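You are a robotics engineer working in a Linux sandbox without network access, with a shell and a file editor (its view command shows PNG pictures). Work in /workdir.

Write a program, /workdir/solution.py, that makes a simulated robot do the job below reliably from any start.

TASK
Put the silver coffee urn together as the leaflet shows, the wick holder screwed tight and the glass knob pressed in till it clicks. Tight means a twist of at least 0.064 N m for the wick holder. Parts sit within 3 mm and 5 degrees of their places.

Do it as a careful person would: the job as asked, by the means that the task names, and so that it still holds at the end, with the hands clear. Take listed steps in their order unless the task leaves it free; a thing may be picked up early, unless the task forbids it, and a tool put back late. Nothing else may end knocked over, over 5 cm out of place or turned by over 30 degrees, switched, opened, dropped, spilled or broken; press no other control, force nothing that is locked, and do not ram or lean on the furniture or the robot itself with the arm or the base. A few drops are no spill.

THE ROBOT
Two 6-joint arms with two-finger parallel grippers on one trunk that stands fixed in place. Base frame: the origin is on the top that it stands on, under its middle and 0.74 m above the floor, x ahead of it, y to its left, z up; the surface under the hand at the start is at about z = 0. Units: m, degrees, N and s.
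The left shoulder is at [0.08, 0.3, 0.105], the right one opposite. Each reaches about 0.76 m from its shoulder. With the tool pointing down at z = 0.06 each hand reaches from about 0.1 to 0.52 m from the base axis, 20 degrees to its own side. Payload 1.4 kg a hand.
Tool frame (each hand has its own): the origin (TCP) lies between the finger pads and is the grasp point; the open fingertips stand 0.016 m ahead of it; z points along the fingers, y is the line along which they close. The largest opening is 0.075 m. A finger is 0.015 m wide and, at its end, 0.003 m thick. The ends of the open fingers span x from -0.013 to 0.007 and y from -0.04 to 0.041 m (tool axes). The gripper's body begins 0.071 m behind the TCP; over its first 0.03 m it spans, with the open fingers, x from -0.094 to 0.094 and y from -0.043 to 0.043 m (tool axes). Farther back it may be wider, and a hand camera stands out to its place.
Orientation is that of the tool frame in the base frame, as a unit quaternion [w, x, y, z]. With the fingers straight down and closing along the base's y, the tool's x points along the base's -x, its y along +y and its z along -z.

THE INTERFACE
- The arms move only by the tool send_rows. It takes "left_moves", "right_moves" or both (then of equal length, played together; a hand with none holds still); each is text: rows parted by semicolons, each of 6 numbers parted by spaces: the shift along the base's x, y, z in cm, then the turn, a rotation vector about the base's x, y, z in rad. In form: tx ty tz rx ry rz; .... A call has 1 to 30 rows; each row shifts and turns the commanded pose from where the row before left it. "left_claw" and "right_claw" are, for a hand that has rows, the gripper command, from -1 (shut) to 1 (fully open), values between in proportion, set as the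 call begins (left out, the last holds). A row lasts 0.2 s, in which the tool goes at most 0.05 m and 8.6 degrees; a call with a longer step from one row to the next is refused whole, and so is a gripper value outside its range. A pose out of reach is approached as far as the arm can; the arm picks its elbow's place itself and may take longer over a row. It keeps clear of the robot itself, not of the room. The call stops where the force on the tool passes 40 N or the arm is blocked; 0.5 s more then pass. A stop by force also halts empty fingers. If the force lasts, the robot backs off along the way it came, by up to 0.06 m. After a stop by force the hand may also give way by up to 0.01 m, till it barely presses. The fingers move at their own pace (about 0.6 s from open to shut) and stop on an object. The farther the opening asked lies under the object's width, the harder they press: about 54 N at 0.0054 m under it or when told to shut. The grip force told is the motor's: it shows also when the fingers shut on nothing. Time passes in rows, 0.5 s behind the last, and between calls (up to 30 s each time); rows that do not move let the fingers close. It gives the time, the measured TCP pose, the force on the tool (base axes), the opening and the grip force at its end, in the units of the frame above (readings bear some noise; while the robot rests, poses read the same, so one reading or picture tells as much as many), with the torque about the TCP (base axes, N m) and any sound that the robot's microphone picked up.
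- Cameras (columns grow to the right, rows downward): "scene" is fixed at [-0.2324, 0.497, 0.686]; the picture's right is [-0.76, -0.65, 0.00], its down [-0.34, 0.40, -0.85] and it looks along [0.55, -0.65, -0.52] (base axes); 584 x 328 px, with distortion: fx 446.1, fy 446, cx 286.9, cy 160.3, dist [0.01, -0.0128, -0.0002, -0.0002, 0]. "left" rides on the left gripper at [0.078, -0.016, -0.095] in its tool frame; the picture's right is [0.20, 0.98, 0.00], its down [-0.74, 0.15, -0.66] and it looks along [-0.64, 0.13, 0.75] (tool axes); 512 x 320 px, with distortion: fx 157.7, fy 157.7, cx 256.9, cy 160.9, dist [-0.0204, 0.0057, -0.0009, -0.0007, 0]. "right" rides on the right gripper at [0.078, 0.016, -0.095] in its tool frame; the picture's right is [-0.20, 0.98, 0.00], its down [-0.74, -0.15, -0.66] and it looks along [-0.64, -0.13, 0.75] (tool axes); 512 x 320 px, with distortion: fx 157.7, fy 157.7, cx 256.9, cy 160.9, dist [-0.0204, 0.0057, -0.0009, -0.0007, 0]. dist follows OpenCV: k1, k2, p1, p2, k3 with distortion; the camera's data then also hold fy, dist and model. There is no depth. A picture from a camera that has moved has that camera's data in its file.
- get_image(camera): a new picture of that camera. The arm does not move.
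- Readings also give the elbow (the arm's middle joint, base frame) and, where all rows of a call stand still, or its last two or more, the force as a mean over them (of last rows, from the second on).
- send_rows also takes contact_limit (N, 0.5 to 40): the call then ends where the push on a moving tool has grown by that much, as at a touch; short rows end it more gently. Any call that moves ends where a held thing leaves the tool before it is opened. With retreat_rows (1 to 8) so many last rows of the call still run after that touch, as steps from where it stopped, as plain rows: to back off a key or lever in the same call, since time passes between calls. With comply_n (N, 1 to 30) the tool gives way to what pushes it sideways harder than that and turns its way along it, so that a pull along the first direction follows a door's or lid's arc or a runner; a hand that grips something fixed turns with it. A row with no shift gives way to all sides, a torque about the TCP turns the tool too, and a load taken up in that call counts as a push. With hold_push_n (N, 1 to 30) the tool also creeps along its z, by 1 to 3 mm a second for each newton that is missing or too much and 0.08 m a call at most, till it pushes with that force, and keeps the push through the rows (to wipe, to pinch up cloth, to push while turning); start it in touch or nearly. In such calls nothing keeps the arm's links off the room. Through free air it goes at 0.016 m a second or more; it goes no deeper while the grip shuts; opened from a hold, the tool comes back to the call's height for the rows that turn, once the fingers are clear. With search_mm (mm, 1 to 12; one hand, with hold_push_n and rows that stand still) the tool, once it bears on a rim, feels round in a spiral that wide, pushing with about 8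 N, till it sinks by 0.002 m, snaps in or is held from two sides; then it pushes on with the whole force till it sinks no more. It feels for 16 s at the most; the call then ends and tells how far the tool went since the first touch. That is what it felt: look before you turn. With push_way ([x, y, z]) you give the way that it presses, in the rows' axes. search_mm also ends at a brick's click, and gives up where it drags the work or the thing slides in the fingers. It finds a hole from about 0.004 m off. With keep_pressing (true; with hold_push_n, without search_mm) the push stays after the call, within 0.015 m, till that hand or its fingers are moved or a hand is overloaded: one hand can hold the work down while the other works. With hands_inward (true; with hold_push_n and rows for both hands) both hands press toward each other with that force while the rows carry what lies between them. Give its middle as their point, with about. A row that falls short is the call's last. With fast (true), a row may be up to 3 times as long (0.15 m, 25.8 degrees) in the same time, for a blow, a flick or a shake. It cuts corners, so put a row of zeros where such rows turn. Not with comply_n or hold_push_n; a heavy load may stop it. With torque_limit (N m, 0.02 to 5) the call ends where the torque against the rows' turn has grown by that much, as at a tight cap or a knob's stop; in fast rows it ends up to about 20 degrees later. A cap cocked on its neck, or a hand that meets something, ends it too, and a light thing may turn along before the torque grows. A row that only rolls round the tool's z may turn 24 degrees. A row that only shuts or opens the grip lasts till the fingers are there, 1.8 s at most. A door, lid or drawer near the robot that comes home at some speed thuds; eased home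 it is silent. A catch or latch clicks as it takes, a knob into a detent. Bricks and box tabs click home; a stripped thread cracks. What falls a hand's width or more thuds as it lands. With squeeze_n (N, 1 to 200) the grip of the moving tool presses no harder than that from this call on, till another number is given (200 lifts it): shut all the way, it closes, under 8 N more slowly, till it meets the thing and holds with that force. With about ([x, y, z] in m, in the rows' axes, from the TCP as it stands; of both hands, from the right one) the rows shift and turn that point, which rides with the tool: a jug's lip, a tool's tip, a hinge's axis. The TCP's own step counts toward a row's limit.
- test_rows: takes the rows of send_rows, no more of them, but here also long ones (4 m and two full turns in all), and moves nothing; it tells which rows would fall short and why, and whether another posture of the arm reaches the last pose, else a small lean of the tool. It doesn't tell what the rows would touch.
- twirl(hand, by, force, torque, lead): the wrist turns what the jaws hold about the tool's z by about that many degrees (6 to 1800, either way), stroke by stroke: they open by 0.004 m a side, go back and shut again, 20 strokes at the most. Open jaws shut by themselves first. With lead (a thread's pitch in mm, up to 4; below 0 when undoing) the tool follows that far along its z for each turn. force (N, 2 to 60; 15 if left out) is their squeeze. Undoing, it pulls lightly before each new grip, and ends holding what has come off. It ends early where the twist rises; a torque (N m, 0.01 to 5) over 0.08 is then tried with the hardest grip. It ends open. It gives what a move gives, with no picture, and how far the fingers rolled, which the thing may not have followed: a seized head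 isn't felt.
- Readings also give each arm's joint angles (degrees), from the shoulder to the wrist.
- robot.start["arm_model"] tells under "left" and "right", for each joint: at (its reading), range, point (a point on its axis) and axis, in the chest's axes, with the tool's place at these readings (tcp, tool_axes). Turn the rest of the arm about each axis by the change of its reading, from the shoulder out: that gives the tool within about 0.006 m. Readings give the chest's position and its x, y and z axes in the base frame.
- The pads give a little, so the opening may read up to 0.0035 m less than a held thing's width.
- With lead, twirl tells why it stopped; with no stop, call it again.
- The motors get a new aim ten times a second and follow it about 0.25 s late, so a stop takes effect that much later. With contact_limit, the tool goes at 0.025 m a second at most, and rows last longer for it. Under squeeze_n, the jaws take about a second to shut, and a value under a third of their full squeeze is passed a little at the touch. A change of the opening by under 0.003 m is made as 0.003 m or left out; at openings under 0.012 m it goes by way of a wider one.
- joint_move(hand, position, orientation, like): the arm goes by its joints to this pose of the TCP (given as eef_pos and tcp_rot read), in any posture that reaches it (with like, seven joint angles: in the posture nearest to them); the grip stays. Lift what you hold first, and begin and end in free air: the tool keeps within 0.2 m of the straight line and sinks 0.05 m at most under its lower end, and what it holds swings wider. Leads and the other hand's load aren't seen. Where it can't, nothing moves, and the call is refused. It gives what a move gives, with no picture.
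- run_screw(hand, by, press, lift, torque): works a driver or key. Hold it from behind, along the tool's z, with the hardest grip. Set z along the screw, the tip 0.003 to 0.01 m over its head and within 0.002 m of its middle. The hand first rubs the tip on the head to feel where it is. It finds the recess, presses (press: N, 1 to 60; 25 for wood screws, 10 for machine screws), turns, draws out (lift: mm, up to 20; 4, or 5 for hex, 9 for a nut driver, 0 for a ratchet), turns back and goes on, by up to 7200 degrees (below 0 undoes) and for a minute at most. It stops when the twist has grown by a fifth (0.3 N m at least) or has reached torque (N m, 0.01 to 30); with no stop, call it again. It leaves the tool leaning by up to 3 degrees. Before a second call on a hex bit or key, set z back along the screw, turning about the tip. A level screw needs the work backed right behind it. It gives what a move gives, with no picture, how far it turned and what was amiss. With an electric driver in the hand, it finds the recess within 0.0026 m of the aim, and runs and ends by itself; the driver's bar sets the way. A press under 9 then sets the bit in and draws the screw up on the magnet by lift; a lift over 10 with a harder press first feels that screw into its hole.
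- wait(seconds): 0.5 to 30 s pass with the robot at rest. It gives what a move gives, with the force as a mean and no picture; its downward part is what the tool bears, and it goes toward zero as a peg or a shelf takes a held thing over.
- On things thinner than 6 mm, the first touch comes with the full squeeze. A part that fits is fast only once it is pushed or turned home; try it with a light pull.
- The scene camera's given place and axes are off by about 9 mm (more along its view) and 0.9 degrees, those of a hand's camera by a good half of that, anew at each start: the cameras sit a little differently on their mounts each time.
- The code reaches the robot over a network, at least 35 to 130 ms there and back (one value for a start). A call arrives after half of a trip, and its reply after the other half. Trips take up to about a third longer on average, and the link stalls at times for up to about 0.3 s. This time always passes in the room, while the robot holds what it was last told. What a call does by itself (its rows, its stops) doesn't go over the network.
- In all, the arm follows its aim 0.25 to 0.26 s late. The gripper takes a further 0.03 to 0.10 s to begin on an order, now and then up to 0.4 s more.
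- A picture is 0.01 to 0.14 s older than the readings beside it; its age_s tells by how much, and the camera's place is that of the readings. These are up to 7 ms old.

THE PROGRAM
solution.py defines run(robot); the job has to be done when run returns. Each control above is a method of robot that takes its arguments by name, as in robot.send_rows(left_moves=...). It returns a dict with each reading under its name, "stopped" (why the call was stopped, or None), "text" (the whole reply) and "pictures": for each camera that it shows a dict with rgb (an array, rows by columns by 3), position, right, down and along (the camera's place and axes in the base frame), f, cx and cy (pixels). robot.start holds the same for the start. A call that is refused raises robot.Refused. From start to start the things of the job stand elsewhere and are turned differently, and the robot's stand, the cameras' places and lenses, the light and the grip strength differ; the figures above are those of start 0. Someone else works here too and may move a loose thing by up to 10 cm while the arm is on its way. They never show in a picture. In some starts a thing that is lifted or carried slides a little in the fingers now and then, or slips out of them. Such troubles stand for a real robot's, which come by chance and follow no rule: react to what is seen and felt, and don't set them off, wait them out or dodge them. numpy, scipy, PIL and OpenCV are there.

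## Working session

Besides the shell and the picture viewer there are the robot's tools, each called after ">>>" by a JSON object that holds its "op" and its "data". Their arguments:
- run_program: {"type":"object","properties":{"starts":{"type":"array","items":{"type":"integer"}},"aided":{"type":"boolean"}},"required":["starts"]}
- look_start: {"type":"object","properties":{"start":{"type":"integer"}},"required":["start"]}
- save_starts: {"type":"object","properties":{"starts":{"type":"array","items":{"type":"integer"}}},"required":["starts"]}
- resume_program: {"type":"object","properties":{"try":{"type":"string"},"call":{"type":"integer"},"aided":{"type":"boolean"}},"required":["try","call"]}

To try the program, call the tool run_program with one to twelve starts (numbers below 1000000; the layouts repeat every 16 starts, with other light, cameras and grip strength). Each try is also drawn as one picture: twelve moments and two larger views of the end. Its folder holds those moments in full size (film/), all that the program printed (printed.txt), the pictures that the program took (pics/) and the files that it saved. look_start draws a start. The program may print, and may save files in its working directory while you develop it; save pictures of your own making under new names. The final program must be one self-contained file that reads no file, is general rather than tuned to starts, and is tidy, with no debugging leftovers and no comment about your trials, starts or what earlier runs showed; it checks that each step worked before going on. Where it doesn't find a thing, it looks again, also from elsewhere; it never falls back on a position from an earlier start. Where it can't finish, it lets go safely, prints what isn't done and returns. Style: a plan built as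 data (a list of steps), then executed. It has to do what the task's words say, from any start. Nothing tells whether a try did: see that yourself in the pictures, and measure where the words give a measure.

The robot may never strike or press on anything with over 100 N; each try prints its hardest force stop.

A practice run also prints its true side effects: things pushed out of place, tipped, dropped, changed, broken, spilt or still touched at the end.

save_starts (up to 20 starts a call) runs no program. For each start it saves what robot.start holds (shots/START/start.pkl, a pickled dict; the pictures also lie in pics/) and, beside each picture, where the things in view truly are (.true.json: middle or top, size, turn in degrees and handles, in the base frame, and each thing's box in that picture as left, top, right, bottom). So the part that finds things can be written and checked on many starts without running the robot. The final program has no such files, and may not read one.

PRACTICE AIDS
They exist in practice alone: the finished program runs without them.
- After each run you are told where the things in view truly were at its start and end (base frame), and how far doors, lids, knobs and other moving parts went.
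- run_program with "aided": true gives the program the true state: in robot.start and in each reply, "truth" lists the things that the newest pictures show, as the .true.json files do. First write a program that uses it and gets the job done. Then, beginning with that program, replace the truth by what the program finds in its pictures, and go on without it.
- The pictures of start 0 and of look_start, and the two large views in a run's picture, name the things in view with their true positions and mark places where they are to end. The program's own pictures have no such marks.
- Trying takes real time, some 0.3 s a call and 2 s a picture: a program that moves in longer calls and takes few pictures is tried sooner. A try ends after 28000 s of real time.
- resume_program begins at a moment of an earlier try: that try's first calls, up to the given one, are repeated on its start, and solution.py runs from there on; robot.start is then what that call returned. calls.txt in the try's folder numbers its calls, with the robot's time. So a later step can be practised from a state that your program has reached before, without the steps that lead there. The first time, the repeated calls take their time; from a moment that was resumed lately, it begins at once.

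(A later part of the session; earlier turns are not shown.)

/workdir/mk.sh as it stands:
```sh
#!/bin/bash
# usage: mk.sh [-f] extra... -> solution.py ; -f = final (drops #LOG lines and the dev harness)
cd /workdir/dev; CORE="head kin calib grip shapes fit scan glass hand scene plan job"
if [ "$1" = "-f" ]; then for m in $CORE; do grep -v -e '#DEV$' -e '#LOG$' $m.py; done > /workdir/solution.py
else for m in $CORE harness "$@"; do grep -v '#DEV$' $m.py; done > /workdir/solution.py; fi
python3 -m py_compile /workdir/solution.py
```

View /workdir/runs/029_start133/film.png

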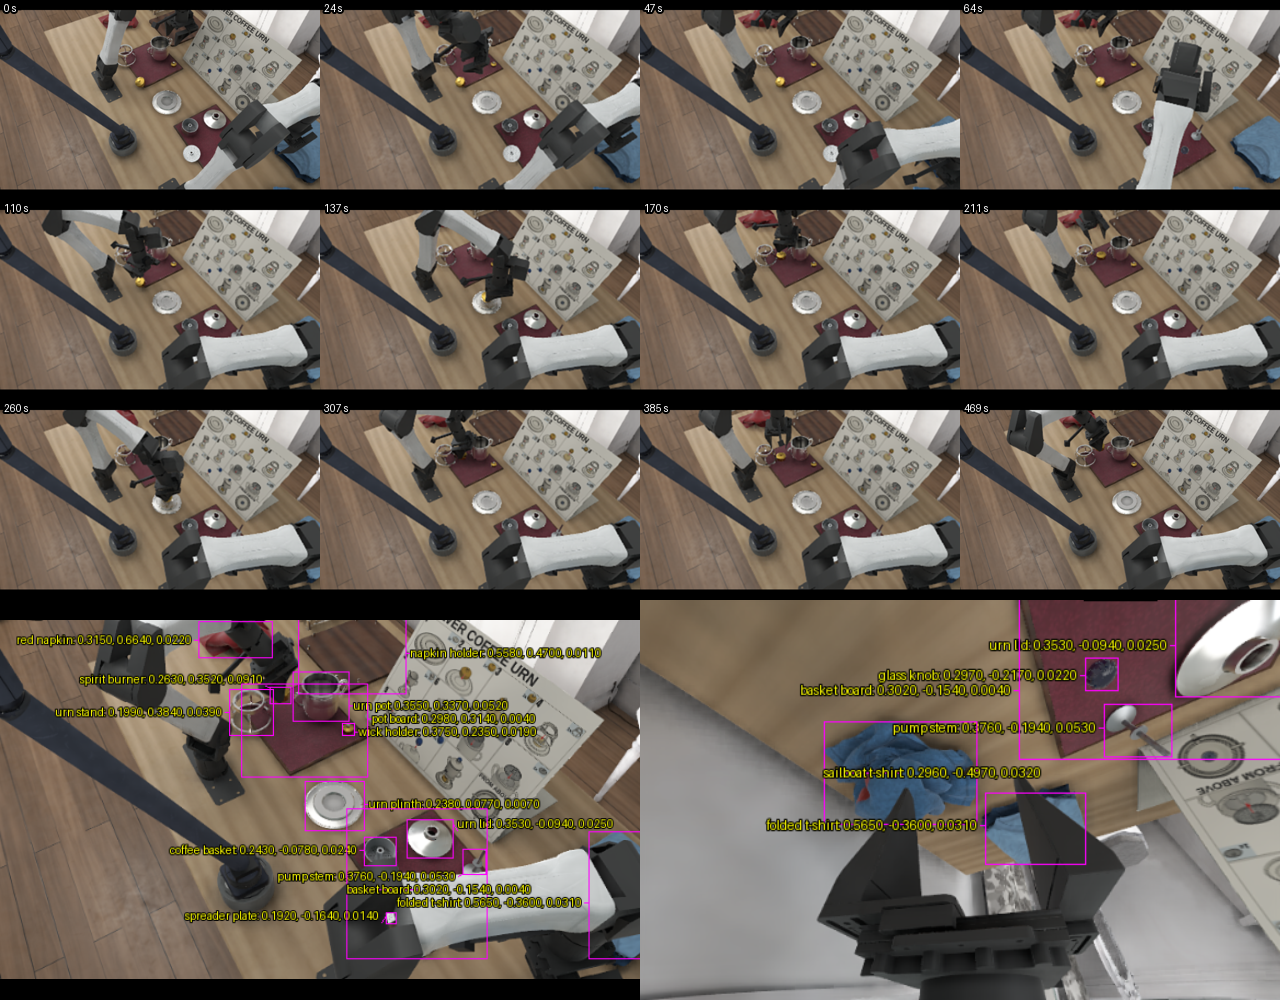

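```bash
cd /workdir; ./mk.sh x1 && echo ok
```

```text
ok
```

>>> {"op": "run_program", "data": {"starts": [128,129,130,131,132,134,136,138,140,141], "aided": true}}

```text
start 128: the program ran to its end; ended at 897 s after 906 calls; force stops 0; side effects: none; picture: runs/030_start128/film.png
truly, at the start (base frame, m): urn plinth middle [0.275, -0.305, 0.007], turned -84.0 degrees; spirit burner middle [0.354, -0.181, 0.023], turned 178.0 degrees; urn stand middle [0.229, -0.038, 0.039], turned -82.0 degrees; urn pot middle [0.338, -0.06, 0.052], turned -172.0 degrees; pump stem middle [0.317, -0.656, 0.053], turned 57.0 degrees; coffee basket middle [0.206, -0.429, 0.024], turned -108.0 degrees; spreader plate middle [0.196, -0.568, 0.014], turned -47.0 degrees; urn lid middle [0.355, -0.485, 0.025], turned -90.0 degrees; wick holder middle [0.286, -0.202, 0.019], turned -72.0 degrees; glass knob middle [0.291, -0.571, 0.022], turned 28.0 degrees; red napkin middle [0.315, 0.264, 0.022], its own corners [[0.302, 0.245, 0.001], [0.382, 0.198, 0.009], [0.361, 0.274, 0.041], [0.213, 0.362, 0.001]], 22% lying open; gallery rail middle [0.57, 0.316, 0.021], turned 0.0 degrees; gallery rail middle [0.57, 0.273, 0.021], turned 0.0 degrees; gallery rail middle [0.57, 0.359, 0.021], turned 0.0 degrees; gallery rail middle [0.57, 0.23, 0.021], turned 0.0 degrees; basket board middle [0.305, -0.545, 0.004], turned -90.0 degrees
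truly, at the end (base frame, m): urn plinth middle [0.275, -0.305, 0.007], turned -84.0 degrees; spirit burner middle [0.276, -0.305, 0.023], turned 36.0 degrees; urn stand middle [0.275, -0.305, 0.039], turned -143.0 degrees; urn pot middle [0.289, -0.295, 0.107], turned 127.0 degrees; urn lid middle [0.276, -0.304, 0.162], turned -67.0 degrees; wick holder middle [0.276, -0.305, 0.04], turned 133.0 degrees; glass knob middle [0.276, -0.304, 0.186], turned 73.0 degrees; red napkin middle [0.315, 0.264, 0.022], its own corners [[0.302, 0.245, 0.001], [0.382, 0.198, 0.009], [0.361, 0.274, 0.041], [0.213, 0.362, 0.001]], 22% lying open; basket board middle [0.305, -0.545, 0.004], turned -90.0 degrees; gallery rail middle [0.57, 0.359, 0.021], turned 0.0 degrees; gallery rail middle [0.57, 0.316, 0.021], turned 0.0 degrees; gallery rail middle [0.57, 0.273, 0.021], turned 0.0 degrees; gallery rail middle [0.57, 0.23, 0.021], turned 0.0 degrees; urn leaflet middle [0.582, -0.316, 0.133], turned -91.0 degrees; pot board middle [0.286, -0.088, 0.004], turned -82.0 degrees; napkin holder middle [0.558, 0.07, 0.011], turned -90.0 degrees
the wick holder is tight: 0.15 N m after 860 degrees
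the knob has clicked in at about 19 N

start 129: the program ran to its end; ended at 1090 s after 1046 calls; force stops 0; side effects: none; picture: runs/030_start129/film.png
truly, at the start (base frame, m): urn plinth middle [0.328, 0.085, 0.007], turned 3.0 degrees; spirit burner middle [0.228, 0.255, 0.023], turned 95.0 degrees; urn stand middle [0.193, 0.436, 0.036], turned -33.0 degrees; urn pot middle [0.36, 0.336, 0.052], turned -180.0 degrees; pump stem middle [0.395, -0.173, 0.053], turned -54.0 degrees; coffee basket middle [0.258, -0.053, 0.024], turned -157.0 degrees; spreader plate middle [0.296, -0.251, 0.015], turned -16.0 degrees; urn lid middle [0.355, -0.085, 0.025], turned -90.0 degrees; wick holder middle [0.384, 0.244, 0.019], turned -62.0 degrees; glass knob middle [0.203, -0.239, 0.022], turned 139.0 degrees; pot board middle [0.305, 0.315, 0.004], turned -90.0 degrees; folded t-shirt middle [0.565, -0.36, 0.031], turned 91.0 degrees; folded t-shirt middle [0.555, -0.364, 0.01], turned 89.0 degrees; basket board middle [0.305, -0.145, 0.004], turned -90.0 degrees; sailboat t-shirt middle [0.296, -0.497, 0.032], its own corners (two of the hem, then the upper outer ends) [[0.3, -0.576, 0.001], [0.292, -0.504, 0.001], [0.394, -0.448, 0.001], [0.219, -0.552, 0.001]], the middle of its top edge [0.318, -0.413, 0.005], 21% lying open; napkin holder middle [0.558, 0.47, 0.011], turned -90.0 degrees
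truly, at the end (base frame, m): urn plinth middle [0.328, 0.085, 0.007], turned 3.0 degrees; spirit burner middle [0.328, 0.084, 0.023], turned 18.0 degrees; urn stand middle [0.328, 0.085, 0.039], turned -130.0 degrees; urn pot middle [0.339, 0.098, 0.107], turned 144.0 degrees; pump stem middle [0.33, 0.085, 0.112], turned -16.0 degrees; coffee basket middle [0.33, 0.085, 0.125], turned -155.0 degrees; spreader plate middle [0.33, 0.085, 0.148], turned 25.0 degrees; urn lid middle [0.329, 0.085, 0.162], turned -66.0 degrees; glass knob middle [0.329, 0.085, 0.186], turned 122.0 degrees; pot board middle [0.305, 0.315, 0.004], turned -90.0 degrees; sailboat t-shirt middle [0.296, -0.497, 0.032], its own corners (two of the hem, then the upper outer ends) [[0.3, -0.576, 0.001], [0.292, -0.504, 0.001], [0.394, -0.448, 0.001], [0.219, -0.552, 0.001]], the middle of its top edge [0.318, -0.413, 0.005], 21% lying open; basket board middle [0.305, -0.145, 0.004], turned -90.0 degrees; red napkin middle [0.315, 0.664, 0.022], its own corners [[0.302, 0.645, 0.001], [0.382, 0.598, 0.009], [0.361, 0.674, 0.041], [0.213, 0.762, 0.001]], 22% lying open; folded t-shirt middle [0.565, -0.36, 0.031], turned 91.0 degrees; folded t-shirt middle [0.555, -0.364, 0.01], turned 89.0 degrees; napkin holder middle [0.558, 0.47, 0.011], turned -90.0 degrees
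place the burner: the left arm has stopped: stopped in row 1 (left hand): the held thing left the tool; the commanded pose is now the measured one
the wick holder is tight: 0.15 N m after 800 degrees
the knob has clicked in at about 16 N

start 130: the program ran to its end; ended at 1037 s after 977 calls; force stops 0; side effects: none; picture: runs/030_start130/film.png
truly, at the start (base frame, m): urn plinth middle [0.216, 0.036, 0.007], turned 178.0 degrees; urn stand middle [0.188, 0.374, 0.036], turned 91.0 degrees; urn pot middle [0.35, 0.289, 0.052], turned 180.0 degrees; pump stem middle [0.362, -0.224, 0.053], turned 26.0 degrees; coffee basket middle [0.344, -0.302, 0.024], turned 68.0 degrees; spreader plate middle [0.245, -0.217, 0.015], turned -90.0 degrees; urn lid middle [0.343, -0.121, 0.025], turned 96.0 degrees; wick holder middle [0.217, 0.284, 0.019], turned 162.0 degrees; glass knob middle [0.253, -0.292, 0.022], turned -147.0 degrees; pot board middle [0.294, 0.267, 0.004], turned -90.0 degrees; basket board middle [0.305, -0.195, 0.004], turned -90.0 degrees; folded t-shirt middle [0.565, -0.41, 0.031], turned 91.0 degrees; folded t-shirt middle [0.555, -0.414, 0.01], turned 89.0 degrees; napkin holder middle [0.558, 0.42, 0.011], turned -90.0 degrees; sailboat t-shirt middle [0.296, -0.547, 0.032], its own corners (two of the hem, then the upper outer ends) [[0.3, -0.626, 0.001], [0.292, -0.554, 0.001], [0.394, -0.498, 0.001], [0.219, -0.602, 0.001]], the middle of its top edge [0.318, -0.463, 0.005], 21% lying open; urn leaflet middle [0.56, -0.01, 0.133], turned -95.0 degrees
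truly, at the end (base frame, m): urn plinth middle [0.216, 0.036, 0.007], turned 178.0 degrees; spirit burner middle [0.215, 0.036, 0.023], turned 21.0 degrees; urn stand middle [0.215, 0.035, 0.039], turned -39.0 degrees; urn pot middle [0.225, 0.049, 0.107], turned 145.0 degrees; pump stem middle [0.216, 0.035, 0.112], turned 74.0 degrees; coffee basket middle [0.216, 0.035, 0.125], turned 136.0 degrees; spreader plate middle [0.216, 0.036, 0.148], turned -36.0 degrees; urn lid middle [0.215, 0.036, 0.162], turned 132.0 degrees; glass knob middle [0.215, 0.036, 0.186], turned -81.0 degrees; pot board middle [0.294, 0.267, 0.004], turned -90.0 degrees; sailboat t-shirt middle [0.296, -0.547, 0.032], its own corners (two of the hem, then the upper outer ends) [[0.3, -0.626, 0.001], [0.292, -0.554, 0.001], [0.394, -0.498, 0.001], [0.219, -0.602, 0.001]], the middle of its top edge [0.318, -0.463, 0.005], 21% lying open; basket board middle [0.305, -0.195, 0.004], turned -90.0 degrees; red napkin middle [0.315, 0.614, 0.022], its own corners [[0.302, 0.595, 0.001], [0.382, 0.548, 0.009], [0.361, 0.624, 0.041], [0.213, 0.712, 0.001]], 22% lying open; folded t-shirt middle [0.565, -0.41, 0.031], turned 91.0 degrees; napkin holder middle [0.558, 0.42, 0.011], turned -90.0 degrees; folded t-shirt middle [0.555, -0.414, 0.01], turned 89.0 degrees
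the wick holder is tight: 0.17 N m after 800 degrees
the knob has clicked in at about 19 N

start 131: the program ran to its end; ended at 921 s after 858 calls; force stops 0; side effects: none; picture: runs/030_start131/film.png
truly, at the start (base frame, m): urn plinth middle [0.262, 0.094, 0.007], turned -22.0 degrees; spirit burner middle [0.229, 0.235, 0.023], turned -18.0 degrees; urn stand middle [0.208, 0.345, 0.039], turned 100.0 degrees; urn pot middle [0.36, 0.336, 0.052], turned -180.0 degrees; pump stem middle [0.37, -0.23, 0.053], turned -90.0 degrees; coffee basket middle [0.249, -0.1, 0.024], turned -81.0 degrees; spreader plate middle [0.253, -0.199, 0.015], turned 14.0 degrees; urn lid middle [0.355, -0.085, 0.025], turned -90.0 degrees; wick holder middle [0.321, 0.216, 0.019], turned -166.0 degrees; glass knob middle [0.328, -0.161, 0.022], turned 34.0 degrees; pot board middle [0.305, 0.315, 0.004], turned -90.0 degrees; folded t-shirt middle [0.565, -0.36, 0.031], turned 91.0 degrees; folded t-shirt middle [0.555, -0.364, 0.01], turned 89.0 degrees; basket board middle [0.305, -0.145, 0.004], turned -90.0 degrees; sailboat t-shirt middle [0.296, -0.497, 0.032], its own corners (two of the hem, then the upper outer ends) [[0.3, -0.576, 0.001], [0.292, -0.504, 0.001], [0.394, -0.448, 0.001], [0.219, -0.552, 0.001]], the middle of its top edge [0.318, -0.413, 0.005], 21% lying open; napkin holder middle [0.558, 0.47, 0.011], turned -90.0 degrees
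truly, at the end (base frame, m): urn plinth middle [0.262, 0.094, 0.007], turned -22.0 degrees; spirit burner middle [0.261, 0.094, 0.023], turned -82.0 degrees; urn stand middle [0.261, 0.094, 0.039], turned 18.0 degrees; urn pot middle [0.277, 0.098, 0.107], turned 107.0 degrees; pump stem middle [0.262, 0.093, 0.112], turned -33.0 degrees; coffee basket middle [0.262, 0.093, 0.125], turned -61.0 degrees; spreader plate middle [0.261, 0.093, 0.148], turned 26.0 degrees; urn lid middle [0.262, 0.094, 0.162], turned -65.0 degrees; glass knob middle [0.262, 0.094, 0.186], turned 71.0 degrees; pot board middle [0.305, 0.315, 0.004], turned -90.0 degrees; sailboat t-shirt middle [0.296, -0.497, 0.032], its own corners (two of the hem, then the upper outer ends) [[0.3, -0.576, 0.001], [0.292, -0.504, 0.001], [0.394, -0.448, 0.001], [0.219, -0.552, 0.001]], the middle of its top edge [0.318, -0.413, 0.005], 21% lying open; basket board middle [0.305, -0.145, 0.004], turned -90.0 degrees; red napkin middle [0.315, 0.664, 0.022], its own corners [[0.302, 0.645, 0.001], [0.382, 0.598, 0.009], [0.361, 0.674, 0.041], [0.213, 0.762, 0.001]], 22% lying open; folded t-shirt middle [0.565, -0.36, 0.031], turned 91.0 degrees; folded t-shirt middle [0.555, -0.364, 0.01], turned 89.0 degrees; napkin holder middle [0.558, 0.47, 0.011], turned -90.0 degrees
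the wick holder is tight: 0.17 N m after 780 degrees
place the spreader: the spreader is not where it was
the knob has clicked in at about 19 N

start 132: the program ran to its end; ended at 825 s after 821 calls; force stops 0; side effects: none; picture: runs/030_start132/film.png
truly, at the start (base frame, m): urn plinth middle [0.265, 0.085, 0.007], turned -90.0 degrees; urn stand middle [0.187, 0.409, 0.036], turned 21.0 degrees; urn pot middle [0.36, 0.336, 0.052], turned -180.0 degrees; pump stem middle [0.399, -0.185, 0.053], turned -32.0 degrees; coffee basket middle [0.257, -0.041, 0.024], turned -24.0 degrees; spreader plate middle [0.211, -0.227, 0.015], turned -71.0 degrees; urn lid middle [0.355, -0.085, 0.025], turned -90.0 degrees; wick holder middle [0.225, 0.273, 0.019], turned -47.0 degrees; glass knob middle [0.282, -0.189, 0.022], turned -111.0 degrees; pot board middle [0.305, 0.315, 0.004], turned -90.0 degrees; folded t-shirt middle [0.565, -0.36, 0.031], turned 91.0 degrees; folded t-shirt middle [0.555, -0.364, 0.01], turned 89.0 degrees; basket board middle [0.305, -0.145, 0.004], turned -90.0 degrees; sailboat t-shirt middle [0.296, -0.497, 0.032], its own corners (two of the hem, then the upper outer ends) [[0.3, -0.576, 0.001], [0.292, -0.504, 0.001], [0.394, -0.448, 0.001], [0.219, -0.552, 0.001]], the middle of its top edge [0.318, -0.413, 0.005], 21% lying open; napkin holder middle [0.558, 0.47, 0.011], turned -90.0 degrees; urn leaflet middle [0.584, 0.019, 0.133], turned -89.0 degrees
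truly, at the end (base frame, m): urn plinth middle [0.265, 0.085, 0.007], turned -90.0 degrees; spirit burner middle [0.265, 0.084, 0.023], turned 104.0 degrees; urn stand middle [0.265, 0.084, 0.039], turned -75.0 degrees; urn pot middle [0.281, 0.089, 0.107], turned 106.0 degrees; pump stem middle [0.266, 0.085, 0.112], turned 19.0 degrees; coffee basket middle [0.266, 0.086, 0.125], turned -18.0 degrees; urn lid middle [0.266, 0.086, 0.162], turned -73.0 degrees; glass knob middle [0.266, 0.086, 0.186], turned -83.0 degrees; pot board middle [0.305, 0.315, 0.004], turned -90.0 degrees; sailboat t-shirt middle [0.296, -0.497, 0.032], its own corners (two of the hem, then the upper outer ends) [[0.3, -0.576, 0.001], [0.292, -0.504, 0.001], [0.394, -0.448, 0.001], [0.219, -0.552, 0.001]], the middle of its top edge [0.318, -0.413, 0.005], 21% lying open; basket board middle [0.305, -0.145, 0.004], turned -90.0 degrees; red napkin middle [0.315, 0.664, 0.022], its own corners [[0.302, 0.645, 0.001], [0.382, 0.598, 0.009], [0.361, 0.674, 0.041], [0.213, 0.762, 0.001]], 22% lying open; folded t-shirt middle [0.565, -0.36, 0.031], turned 91.0 degrees; folded t-shirt middle [0.555, -0.364, 0.01], turned 89.0 degrees; napkin holder middle [0.558, 0.47, 0.011], turned -90.0 degrees; gallery rail middle [0.57, 0.63, 0.021], turned 0.0 degrees
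the wick holder is tight: 0.18 N m after 780 degrees
the knob has clicked in at about 19 N

start 134: the program ran to its end; ended at 453 s after 385 calls; force stops 0; side effects: none; picture: runs/030_start134/film.png
truly, at the start (base frame, m): urn plinth middle [0.286, 0.085, 0.007], turned 18.0 degrees; urn stand middle [0.252, 0.369, 0.039], turned -89.0 degrees; urn pot middle [0.358, 0.334, 0.052], turned -179.0 degrees; pump stem middle [0.329, -0.22, 0.053], turned 47.0 degrees; coffee basket middle [0.248, -0.042, 0.024], turned 97.0 degrees; spreader plate middle [0.228, -0.23, 0.015], turned -154.0 degrees; urn lid middle [0.355, -0.085, 0.025], turned -90.0 degrees; wick holder middle [0.309, 0.234, 0.019], turned -89.0 degrees; glass knob middle [0.43, -0.177, 0.014], turned -91.0 degrees; pot board middle [0.303, 0.312, 0.004], turned -89.0 degrees; folded t-shirt middle [0.565, -0.36, 0.031], turned 91.0 degrees; folded t-shirt middle [0.555, -0.364, 0.01], turned 89.0 degrees; basket board middle [0.305, -0.145, 0.004], turned -90.0 degrees; sailboat t-shirt middle [0.296, -0.497, 0.032], its own corners (two of the hem, then the upper outer ends) [[0.3, -0.576, 0.001], [0.292, -0.504, 0.001], [0.394, -0.448, 0.001], [0.219, -0.552, 0.001]], the middle of its top edge [0.318, -0.413, 0.005], 21% lying open; napkin holder middle [0.558, 0.47, 0.011], turned -90.0 degrees; urn leaflet middle [0.565, 0.086, 0.133], turned -88.0 degrees
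truly, at the end (base frame, m): urn plinth middle [0.286, 0.085, 0.007], turned 18.0 degrees; spirit burner middle [0.29, 0.31, 0.023], turned 7.0 degrees; urn stand middle [0.252, 0.37, 0.039], turned -89.0 degrees; urn pot middle [0.358, 0.334, 0.052], turned -179.0 degrees; pump stem middle [0.329, -0.22, 0.053], turned 47.0 degrees; coffee basket middle [0.248, -0.042, 0.024], turned 97.0 degrees; spreader plate middle [0.228, -0.23, 0.015], turned -154.0 degrees; urn lid middle [0.355, -0.085, 0.025], turned -90.0 degrees; wick holder middle [0.31, 0.234, 0.019], turned -89.0 degrees; glass knob middle [0.43, -0.177, 0.014], turned -91.0 degrees; pot board middle [0.303, 0.312, 0.004], turned -89.0 degrees; sailboat t-shirt middle [0.296, -0.497, 0.032], its own corners (two of the hem, then the upper outer ends) [[0.3, -0.576, 0.001], [0.292, -0.504, 0.001], [0.394, -0.448, 0.001], [0.219, -0.552, 0.001]], the middle of its top edge [0.318, -0.413, 0.005], 21% lying open; basket board middle [0.305, -0.145, 0.004], turned -90.0 degrees; red napkin middle [0.315, 0.664, 0.022], its own corners [[0.302, 0.645, 0.001], [0.382, 0.598, 0.009], [0.361, 0.674, 0.041], [0.213, 0.762, 0.001]], 22% lying open; folded t-shirt middle [0.565, -0.36, 0.031], turned 91.0 degrees; folded t-shirt middle [0.555, -0.364, 0.01], turned 89.0 degrees
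place the burner: the left arm has stopped: stopped in row 4 (left hand): the held thing left the tool; the commanded pose is now the measured one
place the burner: the burner is not where it was
place the burner: the burner is not where it was
place the burner: the burner is not where it was
place the burner: there is no way to take the burner
place the burner: there is no way to take the burner
not done:

start 136: the program ran to its end; ended at 874 s after 811 calls; force stops 0; side effects: none; picture: runs/030_start136/film.png
truly, at the start (base frame, m): urn plinth middle [0.219, 0.085, 0.007], turned -142.0 degrees; spirit burner middle [0.258, 0.241, 0.023], turned 94.0 degrees; urn stand middle [0.192, 0.4, 0.037], turned 76.0 degrees; urn pot middle [0.353, 0.338, 0.052], turned -179.0 degrees; pump stem middle [0.203, -0.233, 0.053], turned 83.0 degrees; coffee basket middle [0.204, -0.064, 0.024], turned 106.0 degrees; spreader plate middle [0.367, -0.226, 0.015], turned 81.0 degrees; urn lid middle [0.329, -0.073, 0.025], turned -117.0 degrees; wick holder middle [0.367, 0.213, 0.019], turned -74.0 degrees; glass knob middle [0.239, -0.145, 0.022], turned -32.0 degrees; pot board middle [0.298, 0.316, 0.004], turned -89.0 degrees; folded t-shirt middle [0.565, -0.36, 0.031], turned 91.0 degrees; folded t-shirt middle [0.555, -0.364, 0.01], turned 89.0 degrees; basket board middle [0.305, -0.145, 0.004], turned -90.0 degrees; sailboat t-shirt middle [0.296, -0.497, 0.032], its own corners (two of the hem, then the upper outer ends) [[0.3, -0.576, 0.001], [0.292, -0.504, 0.001], [0.394, -0.448, 0.001], [0.219, -0.552, 0.001]], the middle of its top edge [0.318, -0.413, 0.005], 21% lying open; napkin holder middle [0.558, 0.47, 0.011], turned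 -90.0 degrees
truly, at the end (base frame, m): urn plinth middle [0.219, 0.085, 0.007], turned -142.0 degrees; spirit burner middle [0.22, 0.085, 0.023], turned -63.0 degrees; urn stand middle [0.219, 0.085, 0.039], turned -43.0 degrees; urn pot middle [0.229, 0.097, 0.107], turned 141.0 degrees; pump stem middle [0.219, 0.084, 0.112], turned 142.0 degrees; spreader plate middle [0.219, 0.084, 0.148], turned 142.0 degrees; urn lid middle [0.218, 0.085, 0.162], turned -85.0 degrees; glass knob middle [0.218, 0.085, 0.186], turned -1.0 degrees; pot board middle [0.298, 0.316, 0.004], turned -89.0 degrees; sailboat t-shirt middle [0.296, -0.497, 0.032], its own corners (two of the hem, then the upper outer ends) [[0.3, -0.576, 0.001], [0.292, -0.504, 0.001], [0.394, -0.448, 0.001], [0.219, -0.552, 0.001]], the middle of its top edge [0.318, -0.413, 0.005], 21% lying open; basket board middle [0.305, -0.145, 0.004], turned -90.0 degrees; red napkin middle [0.315, 0.664, 0.022], its own corners [[0.302, 0.645, 0.001], [0.382, 0.598, 0.009], [0.361, 0.674, 0.041], [0.213, 0.762, 0.001]], 22% lying open; folded t-shirt middle [0.565, -0.36, 0.031], turned 91.0 degrees; folded t-shirt middle [0.555, -0.364, 0.01], turned 89.0 degrees; napkin holder middle [0.558, 0.47, 0.011], turned -90.0 degrees; gallery rail middle [0.57, 0.63, 0.021], turned 0.0 degrees
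the wick holder is tight: 0.14 N m after 880 degrees
the knob has clicked in at about 16 N

start 138: the program ran to its end; ended at 864 s after 782 calls; force stops 0; side effects: none; picture: runs/030_start138/film.png
truly, at the start (base frame, m): urn plinth middle [0.224, -0.343, 0.007], turned 86.0 degrees; spirit burner middle [0.204, -0.154, 0.023], turned -139.0 degrees; urn stand middle [0.22, -0.048, 0.039], turned -83.0 degrees; urn pot middle [0.329, -0.07, 0.052], turned -173.0 degrees; pump stem middle [0.371, -0.654, 0.053], turned 105.0 degrees; coffee basket middle [0.23, -0.479, 0.024], turned 5.0 degrees; spreader plate middle [0.245, -0.567, 0.015], turned -90.0 degrees; urn lid middle [0.346, -0.489, 0.025], turned 115.0 degrees; wick holder middle [0.332, -0.164, 0.019], turned 79.0 degrees; glass knob middle [0.241, -0.645, 0.022], turned -98.0 degrees; red napkin middle [0.315, 0.264, 0.022], its own corners [[0.302, 0.245, 0.001], [0.382, 0.198, 0.009], [0.361, 0.274, 0.041], [0.213, 0.362, 0.001]], 22% lying open; gallery rail middle [0.57, 0.316, 0.021], turned 0.0 degrees; gallery rail middle [0.57, 0.273, 0.021], turned 0.0 degrees; gallery rail middle [0.57, 0.359, 0.021], turned 0.0 degrees; gallery rail middle [0.57, 0.23, 0.021], turned 0.0 degrees; basket board middle [0.305, -0.545, 0.004], turned -90.0 degrees
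truly, at the end (base frame, m): urn plinth middle [0.225, -0.343, 0.007], turned 86.0 degrees; urn stand middle [0.225, -0.343, 0.039], turned -168.0 degrees; urn pot middle [0.241, -0.341, 0.107], turned 99.0 degrees; urn lid middle [0.226, -0.344, 0.162], turned 113.0 degrees; glass knob middle [0.226, -0.344, 0.186], turned -47.0 degrees; red napkin middle [0.315, 0.264, 0.022], its own corners [[0.302, 0.245, 0.001], [0.382, 0.198, 0.009], [0.361, 0.274, 0.041], [0.213, 0.362, 0.001]], 22% lying open; basket board middle [0.305, -0.545, 0.004], turned -90.0 degrees; gallery rail middle [0.57, 0.359, 0.021], turned 0.0 degrees; gallery rail middle [0.57, 0.316, 0.021], turned 0.0 degrees; gallery rail middle [0.57, 0.273, 0.021], turned 0.0 degrees; gallery rail middle [0.57, 0.23, 0.021], turned 0.0 degrees; urn leaflet middle [0.57, -0.313, 0.133], turned -81.0 degrees; pot board middle [0.277, -0.099, 0.004], turned -83.0 degrees
the wick holder is tight: 0.14 N m after 860 degrees
the knob has clicked in at about 19 N

start 140: the program ran to its end; ended at 1063 s after 1023 calls; force stops 0; side effects: none; picture: runs/030_start140/film.png
truly, at the start (base frame, m): urn plinth middle [0.232, 0.083, 0.007], turned -75.0 degrees; spirit burner middle [0.221, 0.216, 0.023], turned -171.0 degrees; urn stand middle [0.214, 0.387, 0.039], turned -77.0 degrees; urn pot middle [0.325, 0.375, 0.052], turned -167.0 degrees; pump stem middle [0.37, -0.23, 0.053], turned -90.0 degrees; coffee basket middle [0.245, -0.07, 0.024], turned -90.0 degrees; spreader plate middle [0.196, -0.174, 0.014], turned -172.0 degrees; urn lid middle [0.349, -0.13, 0.025], turned -180.0 degrees; wick holder middle [0.288, 0.233, 0.019], turned 113.0 degrees; glass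 knob middle [0.127, -0.226, 0.014], turned -125.0 degrees; pot board middle [0.276, 0.341, 0.004], turned -77.0 degrees; folded t-shirt middle [0.565, -0.36, 0.031], turned 91.0 degrees; folded t-shirt middle [0.555, -0.364, 0.01], turned 89.0 degrees; basket board middle [0.305, -0.145, 0.004], turned -90.0 degrees; sailboat t-shirt middle [0.296, -0.497, 0.032], its own corners (two of the hem, then the upper outer ends) [[0.3, -0.576, 0.001], [0.292, -0.504, 0.001], [0.394, -0.448, 0.001], [0.219, -0.552, 0.001]], the middle of its top edge [0.318, -0.413, 0.005], 21% lying open; napkin holder middle [0.558, 0.47, 0.011], turned -90.0 degrees
truly, at the end (base frame, m): urn plinth middle [0.232, 0.083, 0.007], turned -75.0 degrees; spirit burner middle [0.231, 0.083, 0.023], turned 134.0 degrees; urn stand middle [0.232, 0.083, 0.039], turned -156.0 degrees; urn pot middle [0.246, 0.09, 0.107], turned 118.0 degrees; pump stem middle [0.233, 0.083, 0.112], turned -39.0 degrees; coffee basket middle [0.233, 0.083, 0.125], turned -59.0 degrees; spreader plate middle [0.233, 0.083, 0.148], turned -103.0 degrees; urn lid middle [0.232, 0.083, 0.162], turned -161.0 degrees; glass knob middle [0.232, 0.083, 0.186], turned -37.0 degrees; pot board middle [0.276, 0.341, 0.004], turned -77.0 degrees; sailboat t-shirt middle [0.296, -0.497, 0.032], its own corners (two of the hem, then the upper outer ends) [[0.3, -0.576, 0.001], [0.292, -0.504, 0.001], [0.394, -0.448, 0.001], [0.219, -0.552, 0.001]], the middle of its top edge [0.318, -0.413, 0.005], 21% lying open; basket board middle [0.305, -0.145, 0.004], turned -90.0 degrees; red napkin middle [0.315, 0.664, 0.022], its own corners [[0.302, 0.645, 0.001], [0.382, 0.598, 0.009], [0.361, 0.674, 0.041], [0.213, 0.762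, 0.001]], 22% lying open; folded t-shirt middle [0.565, -0.36, 0.031], turned 91.0 degrees; folded t-shirt middle [0.555, -0.364, 0.01], turned 89.0 degrees; napkin holder middle [0.558, 0.47, 0.011], turned -90.0 degrees
the wick holder is tight: 0.14 N m after 780 degrees
place the lid: the lid is not where it was
the knob has clicked in at about 16 N

start 141: the program ran to its end; ended at 979 s after 895 calls; force stops 0; side effects: none; picture: runs/030_start141/film.png
truly, at the start (base frame, m): urn plinth middle [0.268, 0.09, 0.007], turned -8.0 degrees; spirit burner middle [0.152, 0.23, 0.023], turned 65.0 degrees; urn stand middle [0.205, 0.373, 0.039], turned -90.0 degrees; urn pot middle [0.31, 0.336, 0.052], turned -180.0 degrees; pump stem middle [0.167, -0.126, 0.053], turned -9.0 degrees; coffee basket middle [0.162, -0.051, 0.024], turned -63.0 degrees; spreader plate middle [0.144, -0.22, 0.014], turned -10.0 degrees; urn lid middle [0.276, -0.147, 0.025], turned 95.0 degrees; wick holder middle [0.298, 0.243, 0.019], turned -64.0 degrees; glass knob middle [0.272, -0.23, 0.022], turned -38.0 degrees; folded t-shirt middle [0.515, -0.36, 0.031], turned 91.0 degrees; folded t-shirt middle [0.505, -0.364, 0.01], turned 89.0 degrees; pot board middle [0.255, 0.315, 0.004], turned -90.0 degrees; napkin holder middle [0.508, 0.47, 0.011], turned -90.0 degrees; basket board middle [0.251, -0.154, 0.004], turned -88.0 degrees; sailboat t-shirt middle [0.246, -0.497, 0.032], its own corners (two of the hem, then the upper outer ends) [[0.25, -0.576, 0.001], [0.242, -0.504, 0.001], [0.344, -0.448, 0.001], [0.169, -0.552, 0.001]], the middle of its top edge [0.268, -0.413, 0.005], 21% lying open
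truly, at the end (base frame, m): urn plinth middle [0.268, 0.09, 0.007], turned -8.0 degrees; spirit burner middle [0.268, 0.09, 0.023], turned 15.0 degrees; urn stand middle [0.268, 0.09, 0.039], turned -135.0 degrees; urn pot middle [0.281, 0.1, 0.107], turned 132.0 degrees; pump stem middle [0.269, 0.089, 0.112], turned 8.0 degrees; coffee basket middle [0.269, 0.09, 0.125], turned -70.0 degrees; spreader plate middle [0.269, 0.09, 0.148], turned 97.0 degrees; urn lid middle [0.268, 0.09, 0.162], turned 118.0 degrees; glass knob middle [0.268, 0.09, 0.186], turned 14.0 degrees; pot board middle [0.255, 0.315, 0.004], turned -90.0 degrees; sailboat t-shirt middle [0.246, -0.497, 0.032], its own corners (two of the hem, then the upper outer ends) [[0.25, -0.576, 0.001], [0.242, -0.504, 0.001], [0.344, -0.448, 0.001], [0.169, -0.552, 0.001]], the middle of its top edge [0.268, -0.413, 0.005], 21% lying open; basket board middle [0.251, -0.154, 0.004], turned -88.0 degrees; folded t-shirt middle [0.515, -0.36, 0.031], turned 91.0 degrees; folded t-shirt middle [0.505, -0.364, 0.01], turned 89.0 degrees; napkin holder middle [0.508, 0.47, 0.011], turned -90.0 degrees; red napkin middle [0.265, 0.664, 0.022], its own corners [[0.252, 0.645, 0.001], [0.332, 0.598, 0.009], [0.311, 0.674, 0.041], [0.163, 0.762, 0.001]], 22% lying open
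the wick holder is tight: 0.14 N m after 800 degrees
the knob has clicked in at about 16 N
```

```bash
cd /workdir
sed -n '12,200p' runs/030_start134/log.txt | grep -v -e CHECKPOINT -e "gap " | cut -c1-210 | head -70
```

```text
[80 77s]  pot [365.7 319.8 45.7] tilt 1.2 true@80 [358. 334. 52.] yaw -179.0 tilt 0
[80 77s]  stand [260.2 371. 34.5] tilt 0.7 true@80 [252. 369. 39.] yaw -89.0 tilt 0
[80 77s]  lid [362.7 -83. 18.8] tilt 1.3 true@80 [355. -85. 25.] yaw -90.0 tilt 0
[80 77s]  basket [255.6 -40.1 19.2] tilt 2.8 true@80 [248. -42. 24.] yaw 97.0 tilt 0
[80 77s]  spreader [ 235.8 -228.4 10.5] tilt 0.8 true@80 [ 228. -230. 15.] yaw -154.0 tilt 0
[80 77s]  burner [231.1 219. 20.4] tilt 2.3 true@70 [224. 217. 23.] yaw -178.0 tilt 0
[80 77s]  stem [ 337.7 -218.2 48.6] tilt 1.1 true@80 [ 329. -220. 53.] yaw 47.0 tilt 0
[80 77s]  wick holder [316.8 235.5 13.9] tilt 2.4 true@80 [309. 234. 19.] yaw -89.0 tilt 0
[80 77s]  knob [ 437.2 -174.6 5.4] tilt 0.0 true@80 [ 430. -177. 14.] yaw -91.0 tilt 90
[90 112s] inspect burner score 0.38 [39. 32.] at [230.5 219.4 4.9] tilt 1.9 moved [-0. 0.4 -0.5] [ 1.6 -1. -3.1] true@90 [224. 217. 23.] yaw -178.0 tilt 0
[90 112s] search burner False [0.37, 0.37] 1.0 0.38 [230.5 219.4 4.9] 1.9
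[90 112s] search burner True [0.35, 0.34, 0.32, 0.31, 0.28, 0.37, 0.25, 0.26, 0.33, 0.41, 0.38, 0.28, 0.26, 0.27, 0.23] 1.0 0.41 [230.6 219.2 21.3] 179.7
[98 112s] grasp burner left 44.8 pitch 0 [-28. -2.9 129.9 54.6 0.8 -11.4]
[102 124s] hover burner score 0.35 [35.] at [230.4 219.8 5. ] tilt 1.7 moved [-0. 0.4 0.1] [-0.1 -0.2 -0. ] true@102 [224. 217. 23.] yaw -178.0 tilt 0
[108 137s] held burner score 0.35 [35.] at [-1.5 0.4 24.9] tilt 178.2 moved [-0.6 0.4 0.2] [ 0.6 -1.7 0. ] 
[109 137s] placing burner 2.8 tilt 0 [293.9 86.8 2.1] [-38.2 22.7 99.8 59.1 -0.2 28.3]
[111 139s]  !! stopped in row 4 (left hand): the held thing left the tool; the commanded pose is now the measured one {} 
[111 139s] TROUBLE place burner the left arm has stopped: stopped in row 4 (left hand): the held thing left the tool; the commanded pose is now the measured one
[112 139s]   true@112 [232. 209. 23.] yaw -171.0 tilt 0
[122 147s] inspect burner score 0.10 [12. 7.] at [262.6 160.3 4.4] tilt 4.8 moved [-3. -0.9 2.3] [-2.3 -4.3 0.5] true@122 [232. 209. 23.] yaw -171.0 tilt 0
[122 147s] search burner False [0.33, 0.26] 1.0 0.38 [238.5 210. 5. ] 4.6
[122 147s] search burner True [0.31, 0.31, 0.33, 0.33, 0.31, 0.41, 0.36, 0.31, 0.34, 0.26, 0.16, 0.36, 0.32, 0.36, 0.33] 1.0 0.41 [239.8 210.2 21.9] 173.4
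[130 157s] inspect burner score 0.37 [27. 42.] at [239.6 211.1 19.8] tilt 179.2 moved [-0.2 0.9 -2.1] [ 3.4 -6.5 -3.8] true@130 [232. 209. 23.] yaw -171.0 tilt 0
[130 157s] search burner False [0.36, 0.36] 1.0 0.36 [239.4 211.3 3.7] 1.4
[130 157s] search burner True [0.34, 0.36, 0.28, 0.27, 0.36, 0.24, 0.26, 0.29, 0.31, 0.28, 0.36, 0.36, 0.29, 0.36, 0.36] 1.0 0.36 [239.4 211.3 3.7] 1.4
[140 157s] grasp burner left 44.8 pitch -135 [-54.8 -13.8 147.1 47.1 45.9 90.4]
[146 171s] hover burner score 0.25 [25.] at [239.7 211.9 21. ] tilt 179.3 moved [0.1 0.8 1.2] [-0. 0.1 0. ] true@146 [232. 209. 23.] yaw -171.0 tilt 0
[146 171s] TROUBLE place burner the burner is not where it was
[147 171s]   true@147 [232. 209. 23.] yaw -171.0 tilt 0
[162 182s] inspect burner score 0.36 [43. 25.] at [239.9 211.4 21.1] tilt 176.8 moved [0.3 0.3 1.3] [-3. 2.7 -0.8] true@162 [232. 209. 23.] yaw -171.0 tilt 0
[162 182s] search burner False [0.36, 0.36] 1.0 0.36 [239.6 211.2 4.3] 1.0
[162 182s] search burner True [0.36, 0.35, 0.18, 0.36, 0.34, 0.24, 0.36, 0.29, 0.35, 0.25, 0.23, 0.36, 0.35, 0.24, 0.23] 1.0 0.36 [239.6 211.2 4.2] 1.0
[172 182s] grasp burner left 44.8 pitch -135 [-51. -21.9 150.7 41. 41.1 76.4]
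[178 198s] hover burner score 0.27 [27.] at [239.5 211.4 21.2] tilt 177.1 moved [-0.3 0. 0.1] [ 0.1 -0.4 0. ] true@178 [232. 209. 23.] yaw -171.0 tilt 0
[184 210s] held burner score 0.38 [38.] at [-5.5 -0. 2.9] tilt 45.7 moved [-0.1 -0. -0.3] [-0. -0.5 0. ] 
[188 210s] placing burner 21.56 tilt 89 [292.3 271.4 25.7] [-37.7 24. 119.8 65.5 35.8 -45.9]
[209 246s] inspect burner score 0.08 [9. 6.] at [290.7 271.3 34.4] tilt 91.7 moved [-1.3 -1.2 2. ] [-3.3 -0.2 3.9] true@209 [281. 237. 23.] yaw -69.0 tilt 144
[209 246s] search burner False [0.35, 0.29] 1.0 0.35 [290.4 236.6 4.5] 12.5
[209 246s] search burner True [0.29, 0.34, 0.3, 0.31, 0.34, 0.35, 0.26, 0.26, 0.27, 0.39, 0.3, 0.28, 0.28, 0.3, 0.31] 1.0 0.4 [285.8 235.6 17.7] 143.2
[217 256s] inspect burner score 0.43 [57. 22.] at [285.2 233.8 27.3] tilt 155.2 moved [-0.6 -1.8 9.6] [12.3 16.8 -1.1] true@217 [281. 237. 23.] yaw -69.0 tilt 144
[217 256s] search burner False [0.21] 1.0 0.37 [291. 237.8 12.4] 26.1
[217 256s] search burner True [0.38, 0.39, 0.33, 0.35, 0.37, 0.37, 0.33, 0.37, 0.37, 0.33, 0.42, 0.34, 0.33, 0.43, 0.34] 1.0 0.42 [285.2 233.7 27.4] 155.2
[226 256s] grasp burner left 44.8 pitch 145 [-18.9 24.6 103.4 71.4 10.1 20.2]
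[230 268s] hover burner score 0.60 [60.] at [283.9 234.6 26.6] tilt 155.2 moved [-1.3 0.8 -0.7] [-0.1 -0.1 -0.1] true@230 [281. 237. 23.] yaw -69.0 tilt 144
[236 280s] held burner score 0.58 [58.] at [7.5 0. 2.3] tilt 34.2 moved [ 0.1 0. -0.5] [-0.2 0.4 -0.1] 
[237 280s] placing burner 23.53 tilt 91 [284.8 273.8 26. ] [-34.7 -7.3 141.2 47.9 55.1 92.5]
[259 317s] inspect burner score 0.34 [41. 24.] at [288.8 268.7 26.2] tilt 94.6 moved [ 3. -4.8 0.6] [-5.3 -0. 18.6] true@259 [286. 281. 29.] yaw -16.0 tilt 95
[259 317s] search burner False [0.27, 0.12] 1.0 0.27 [295.6 279.4 11.2] 19.2
[259 317s] search burner True [0.34, 0.35, 0.29, 0.23, 0.28, 0.26, 0.3, 0.23, 0.3, 0.28, 0.31, 0.22, 0.2, 0.34, 0.28] 1.0 0.35 [288.9 268.8 26.1] 94.2
[268 317s] grasp burner left 44.8 pitch -105 [-22.7 -4.1 131.4 53.9 10.4 -82.6]
[275 331s] hover burner score 0.22 [22.] at [288.5 268.1 26. ] tilt 94.5 moved [-0.3 -0.6 -0.1] [ 0.1 -0. 0. ] true@275 [286. 281. 29.] yaw -16.0 tilt 95
[275 331s] TROUBLE place burner the burner is not where it was
[276 331s]   true@276 [286. 281. 29.] yaw -16.0 tilt 95
[287 342s] inspect burner score 0.35 [32. 34.] at [286.9 265.9 30.4] tilt 108.1 moved [-1.9 -2.8 4.2] [-12.8 4.3 -5.9] true@287 [286. 281. 29.] yaw -16.0 tilt 95
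[287 342s] search burner False [0.25, 0.1] 1.0 0.26 [296.2 279.7 11. ] 21.9
[287 342s] search burner True [0.35, 0.34, 0.29, 0.26, 0.29, 0.23, 0.29, 0.29, 0.22, 0.35, 0.26, 0.34, 0.24, 0.27, 0.19] 1.0 0.33 [288.5 268.8 26.3] 94.2
[297 342s] grasp burner left 44.8 pitch -115 [-21.2 -6.6 132.3 54.1 7. -90.2]
[306 359s] hover burner score 0.18 [18.] at [286.7 266.6 30.2] tilt 108.2 moved [-0.1 0.7 -0.2] [-0.1 -0. -0.1] true@306 [286. 281. 29.] yaw -16.0 tilt 95
[306 359s] TROUBLE place burner the burner is not where it was
[307 359s]   true@307 [286. 281. 29.] yaw -16.0 tilt 95
[320 371s] inspect burner score 0.33 [30. 31.] at [286.8 265.5 30.2] tilt 106.6 moved [-0.1 -0.4 -0.2] [ 4.6 7.6 -2.4] true@320 [286. 281. 29.] yaw -16.0 tilt 95
[320 371s] search burner False [0.2, 0.08] 1.0 0.25 [296.7 279.6 10.7] 18.1
[320 371s] search burner True [0.33, 0.35, 0.31, 0.29, 0.32, 0.29, 0.25, 0.21, 0.32, 0.25, 0.24, 0.32, 0.32, 0.2, 0.35] 1.0 0.32 [290. 272.9 26.2] 128.1
[330 371s] grasp burner left 44.8 pitch -105 [-14.7 -6.8 130.6 56.2 -1.5 -96.4]
[338 388s] hover burner score 0.26 [26.] at [287.7 266.8 29.7] tilt 106.7 moved [ 0.9 1.3 -0.5] [-0.1 0.1 0.1] true@338 [286. 281. 29.] yaw -16.0 tilt 95
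[344 400s] held burner score 0.13 [13.] at [-12.8 0.1 8.7] tilt 74.9 moved [0.3 0.1 0.3] [ 0.1 -0.1 -0.2] 
[345 400s] placing burner 17.92 tilt 90 [292.2 271.4 25.4] [-24. 2. 127.1 56.2 14.1 -68.6]
[365 430s] inspect burner score 0.05 [5. 4.] at [293.8 271.4 27.6] tilt 85.4 moved [ 2.4 -0.7 -0.9] [ 4.2 -0.1 0. ] true@365 [290. 310. 23.] yaw 7.0 tilt 144
[365 430s] search burner False [0.26, 0.24, 0.23, 0.25, 0.13] 1.0 0.24 [308.1 316.8 5.6] 23.6
[365 430s] search burner True [0.39, 0.45, 0.36, 0.41, 0.31, 0.27, 0.31, 0.33, 0.37, 0.3, 0.34, 0.46, 0.38, 0.36, 0.35] 1.0 0.46 [299.3 304.4 30.5] 145.7
```

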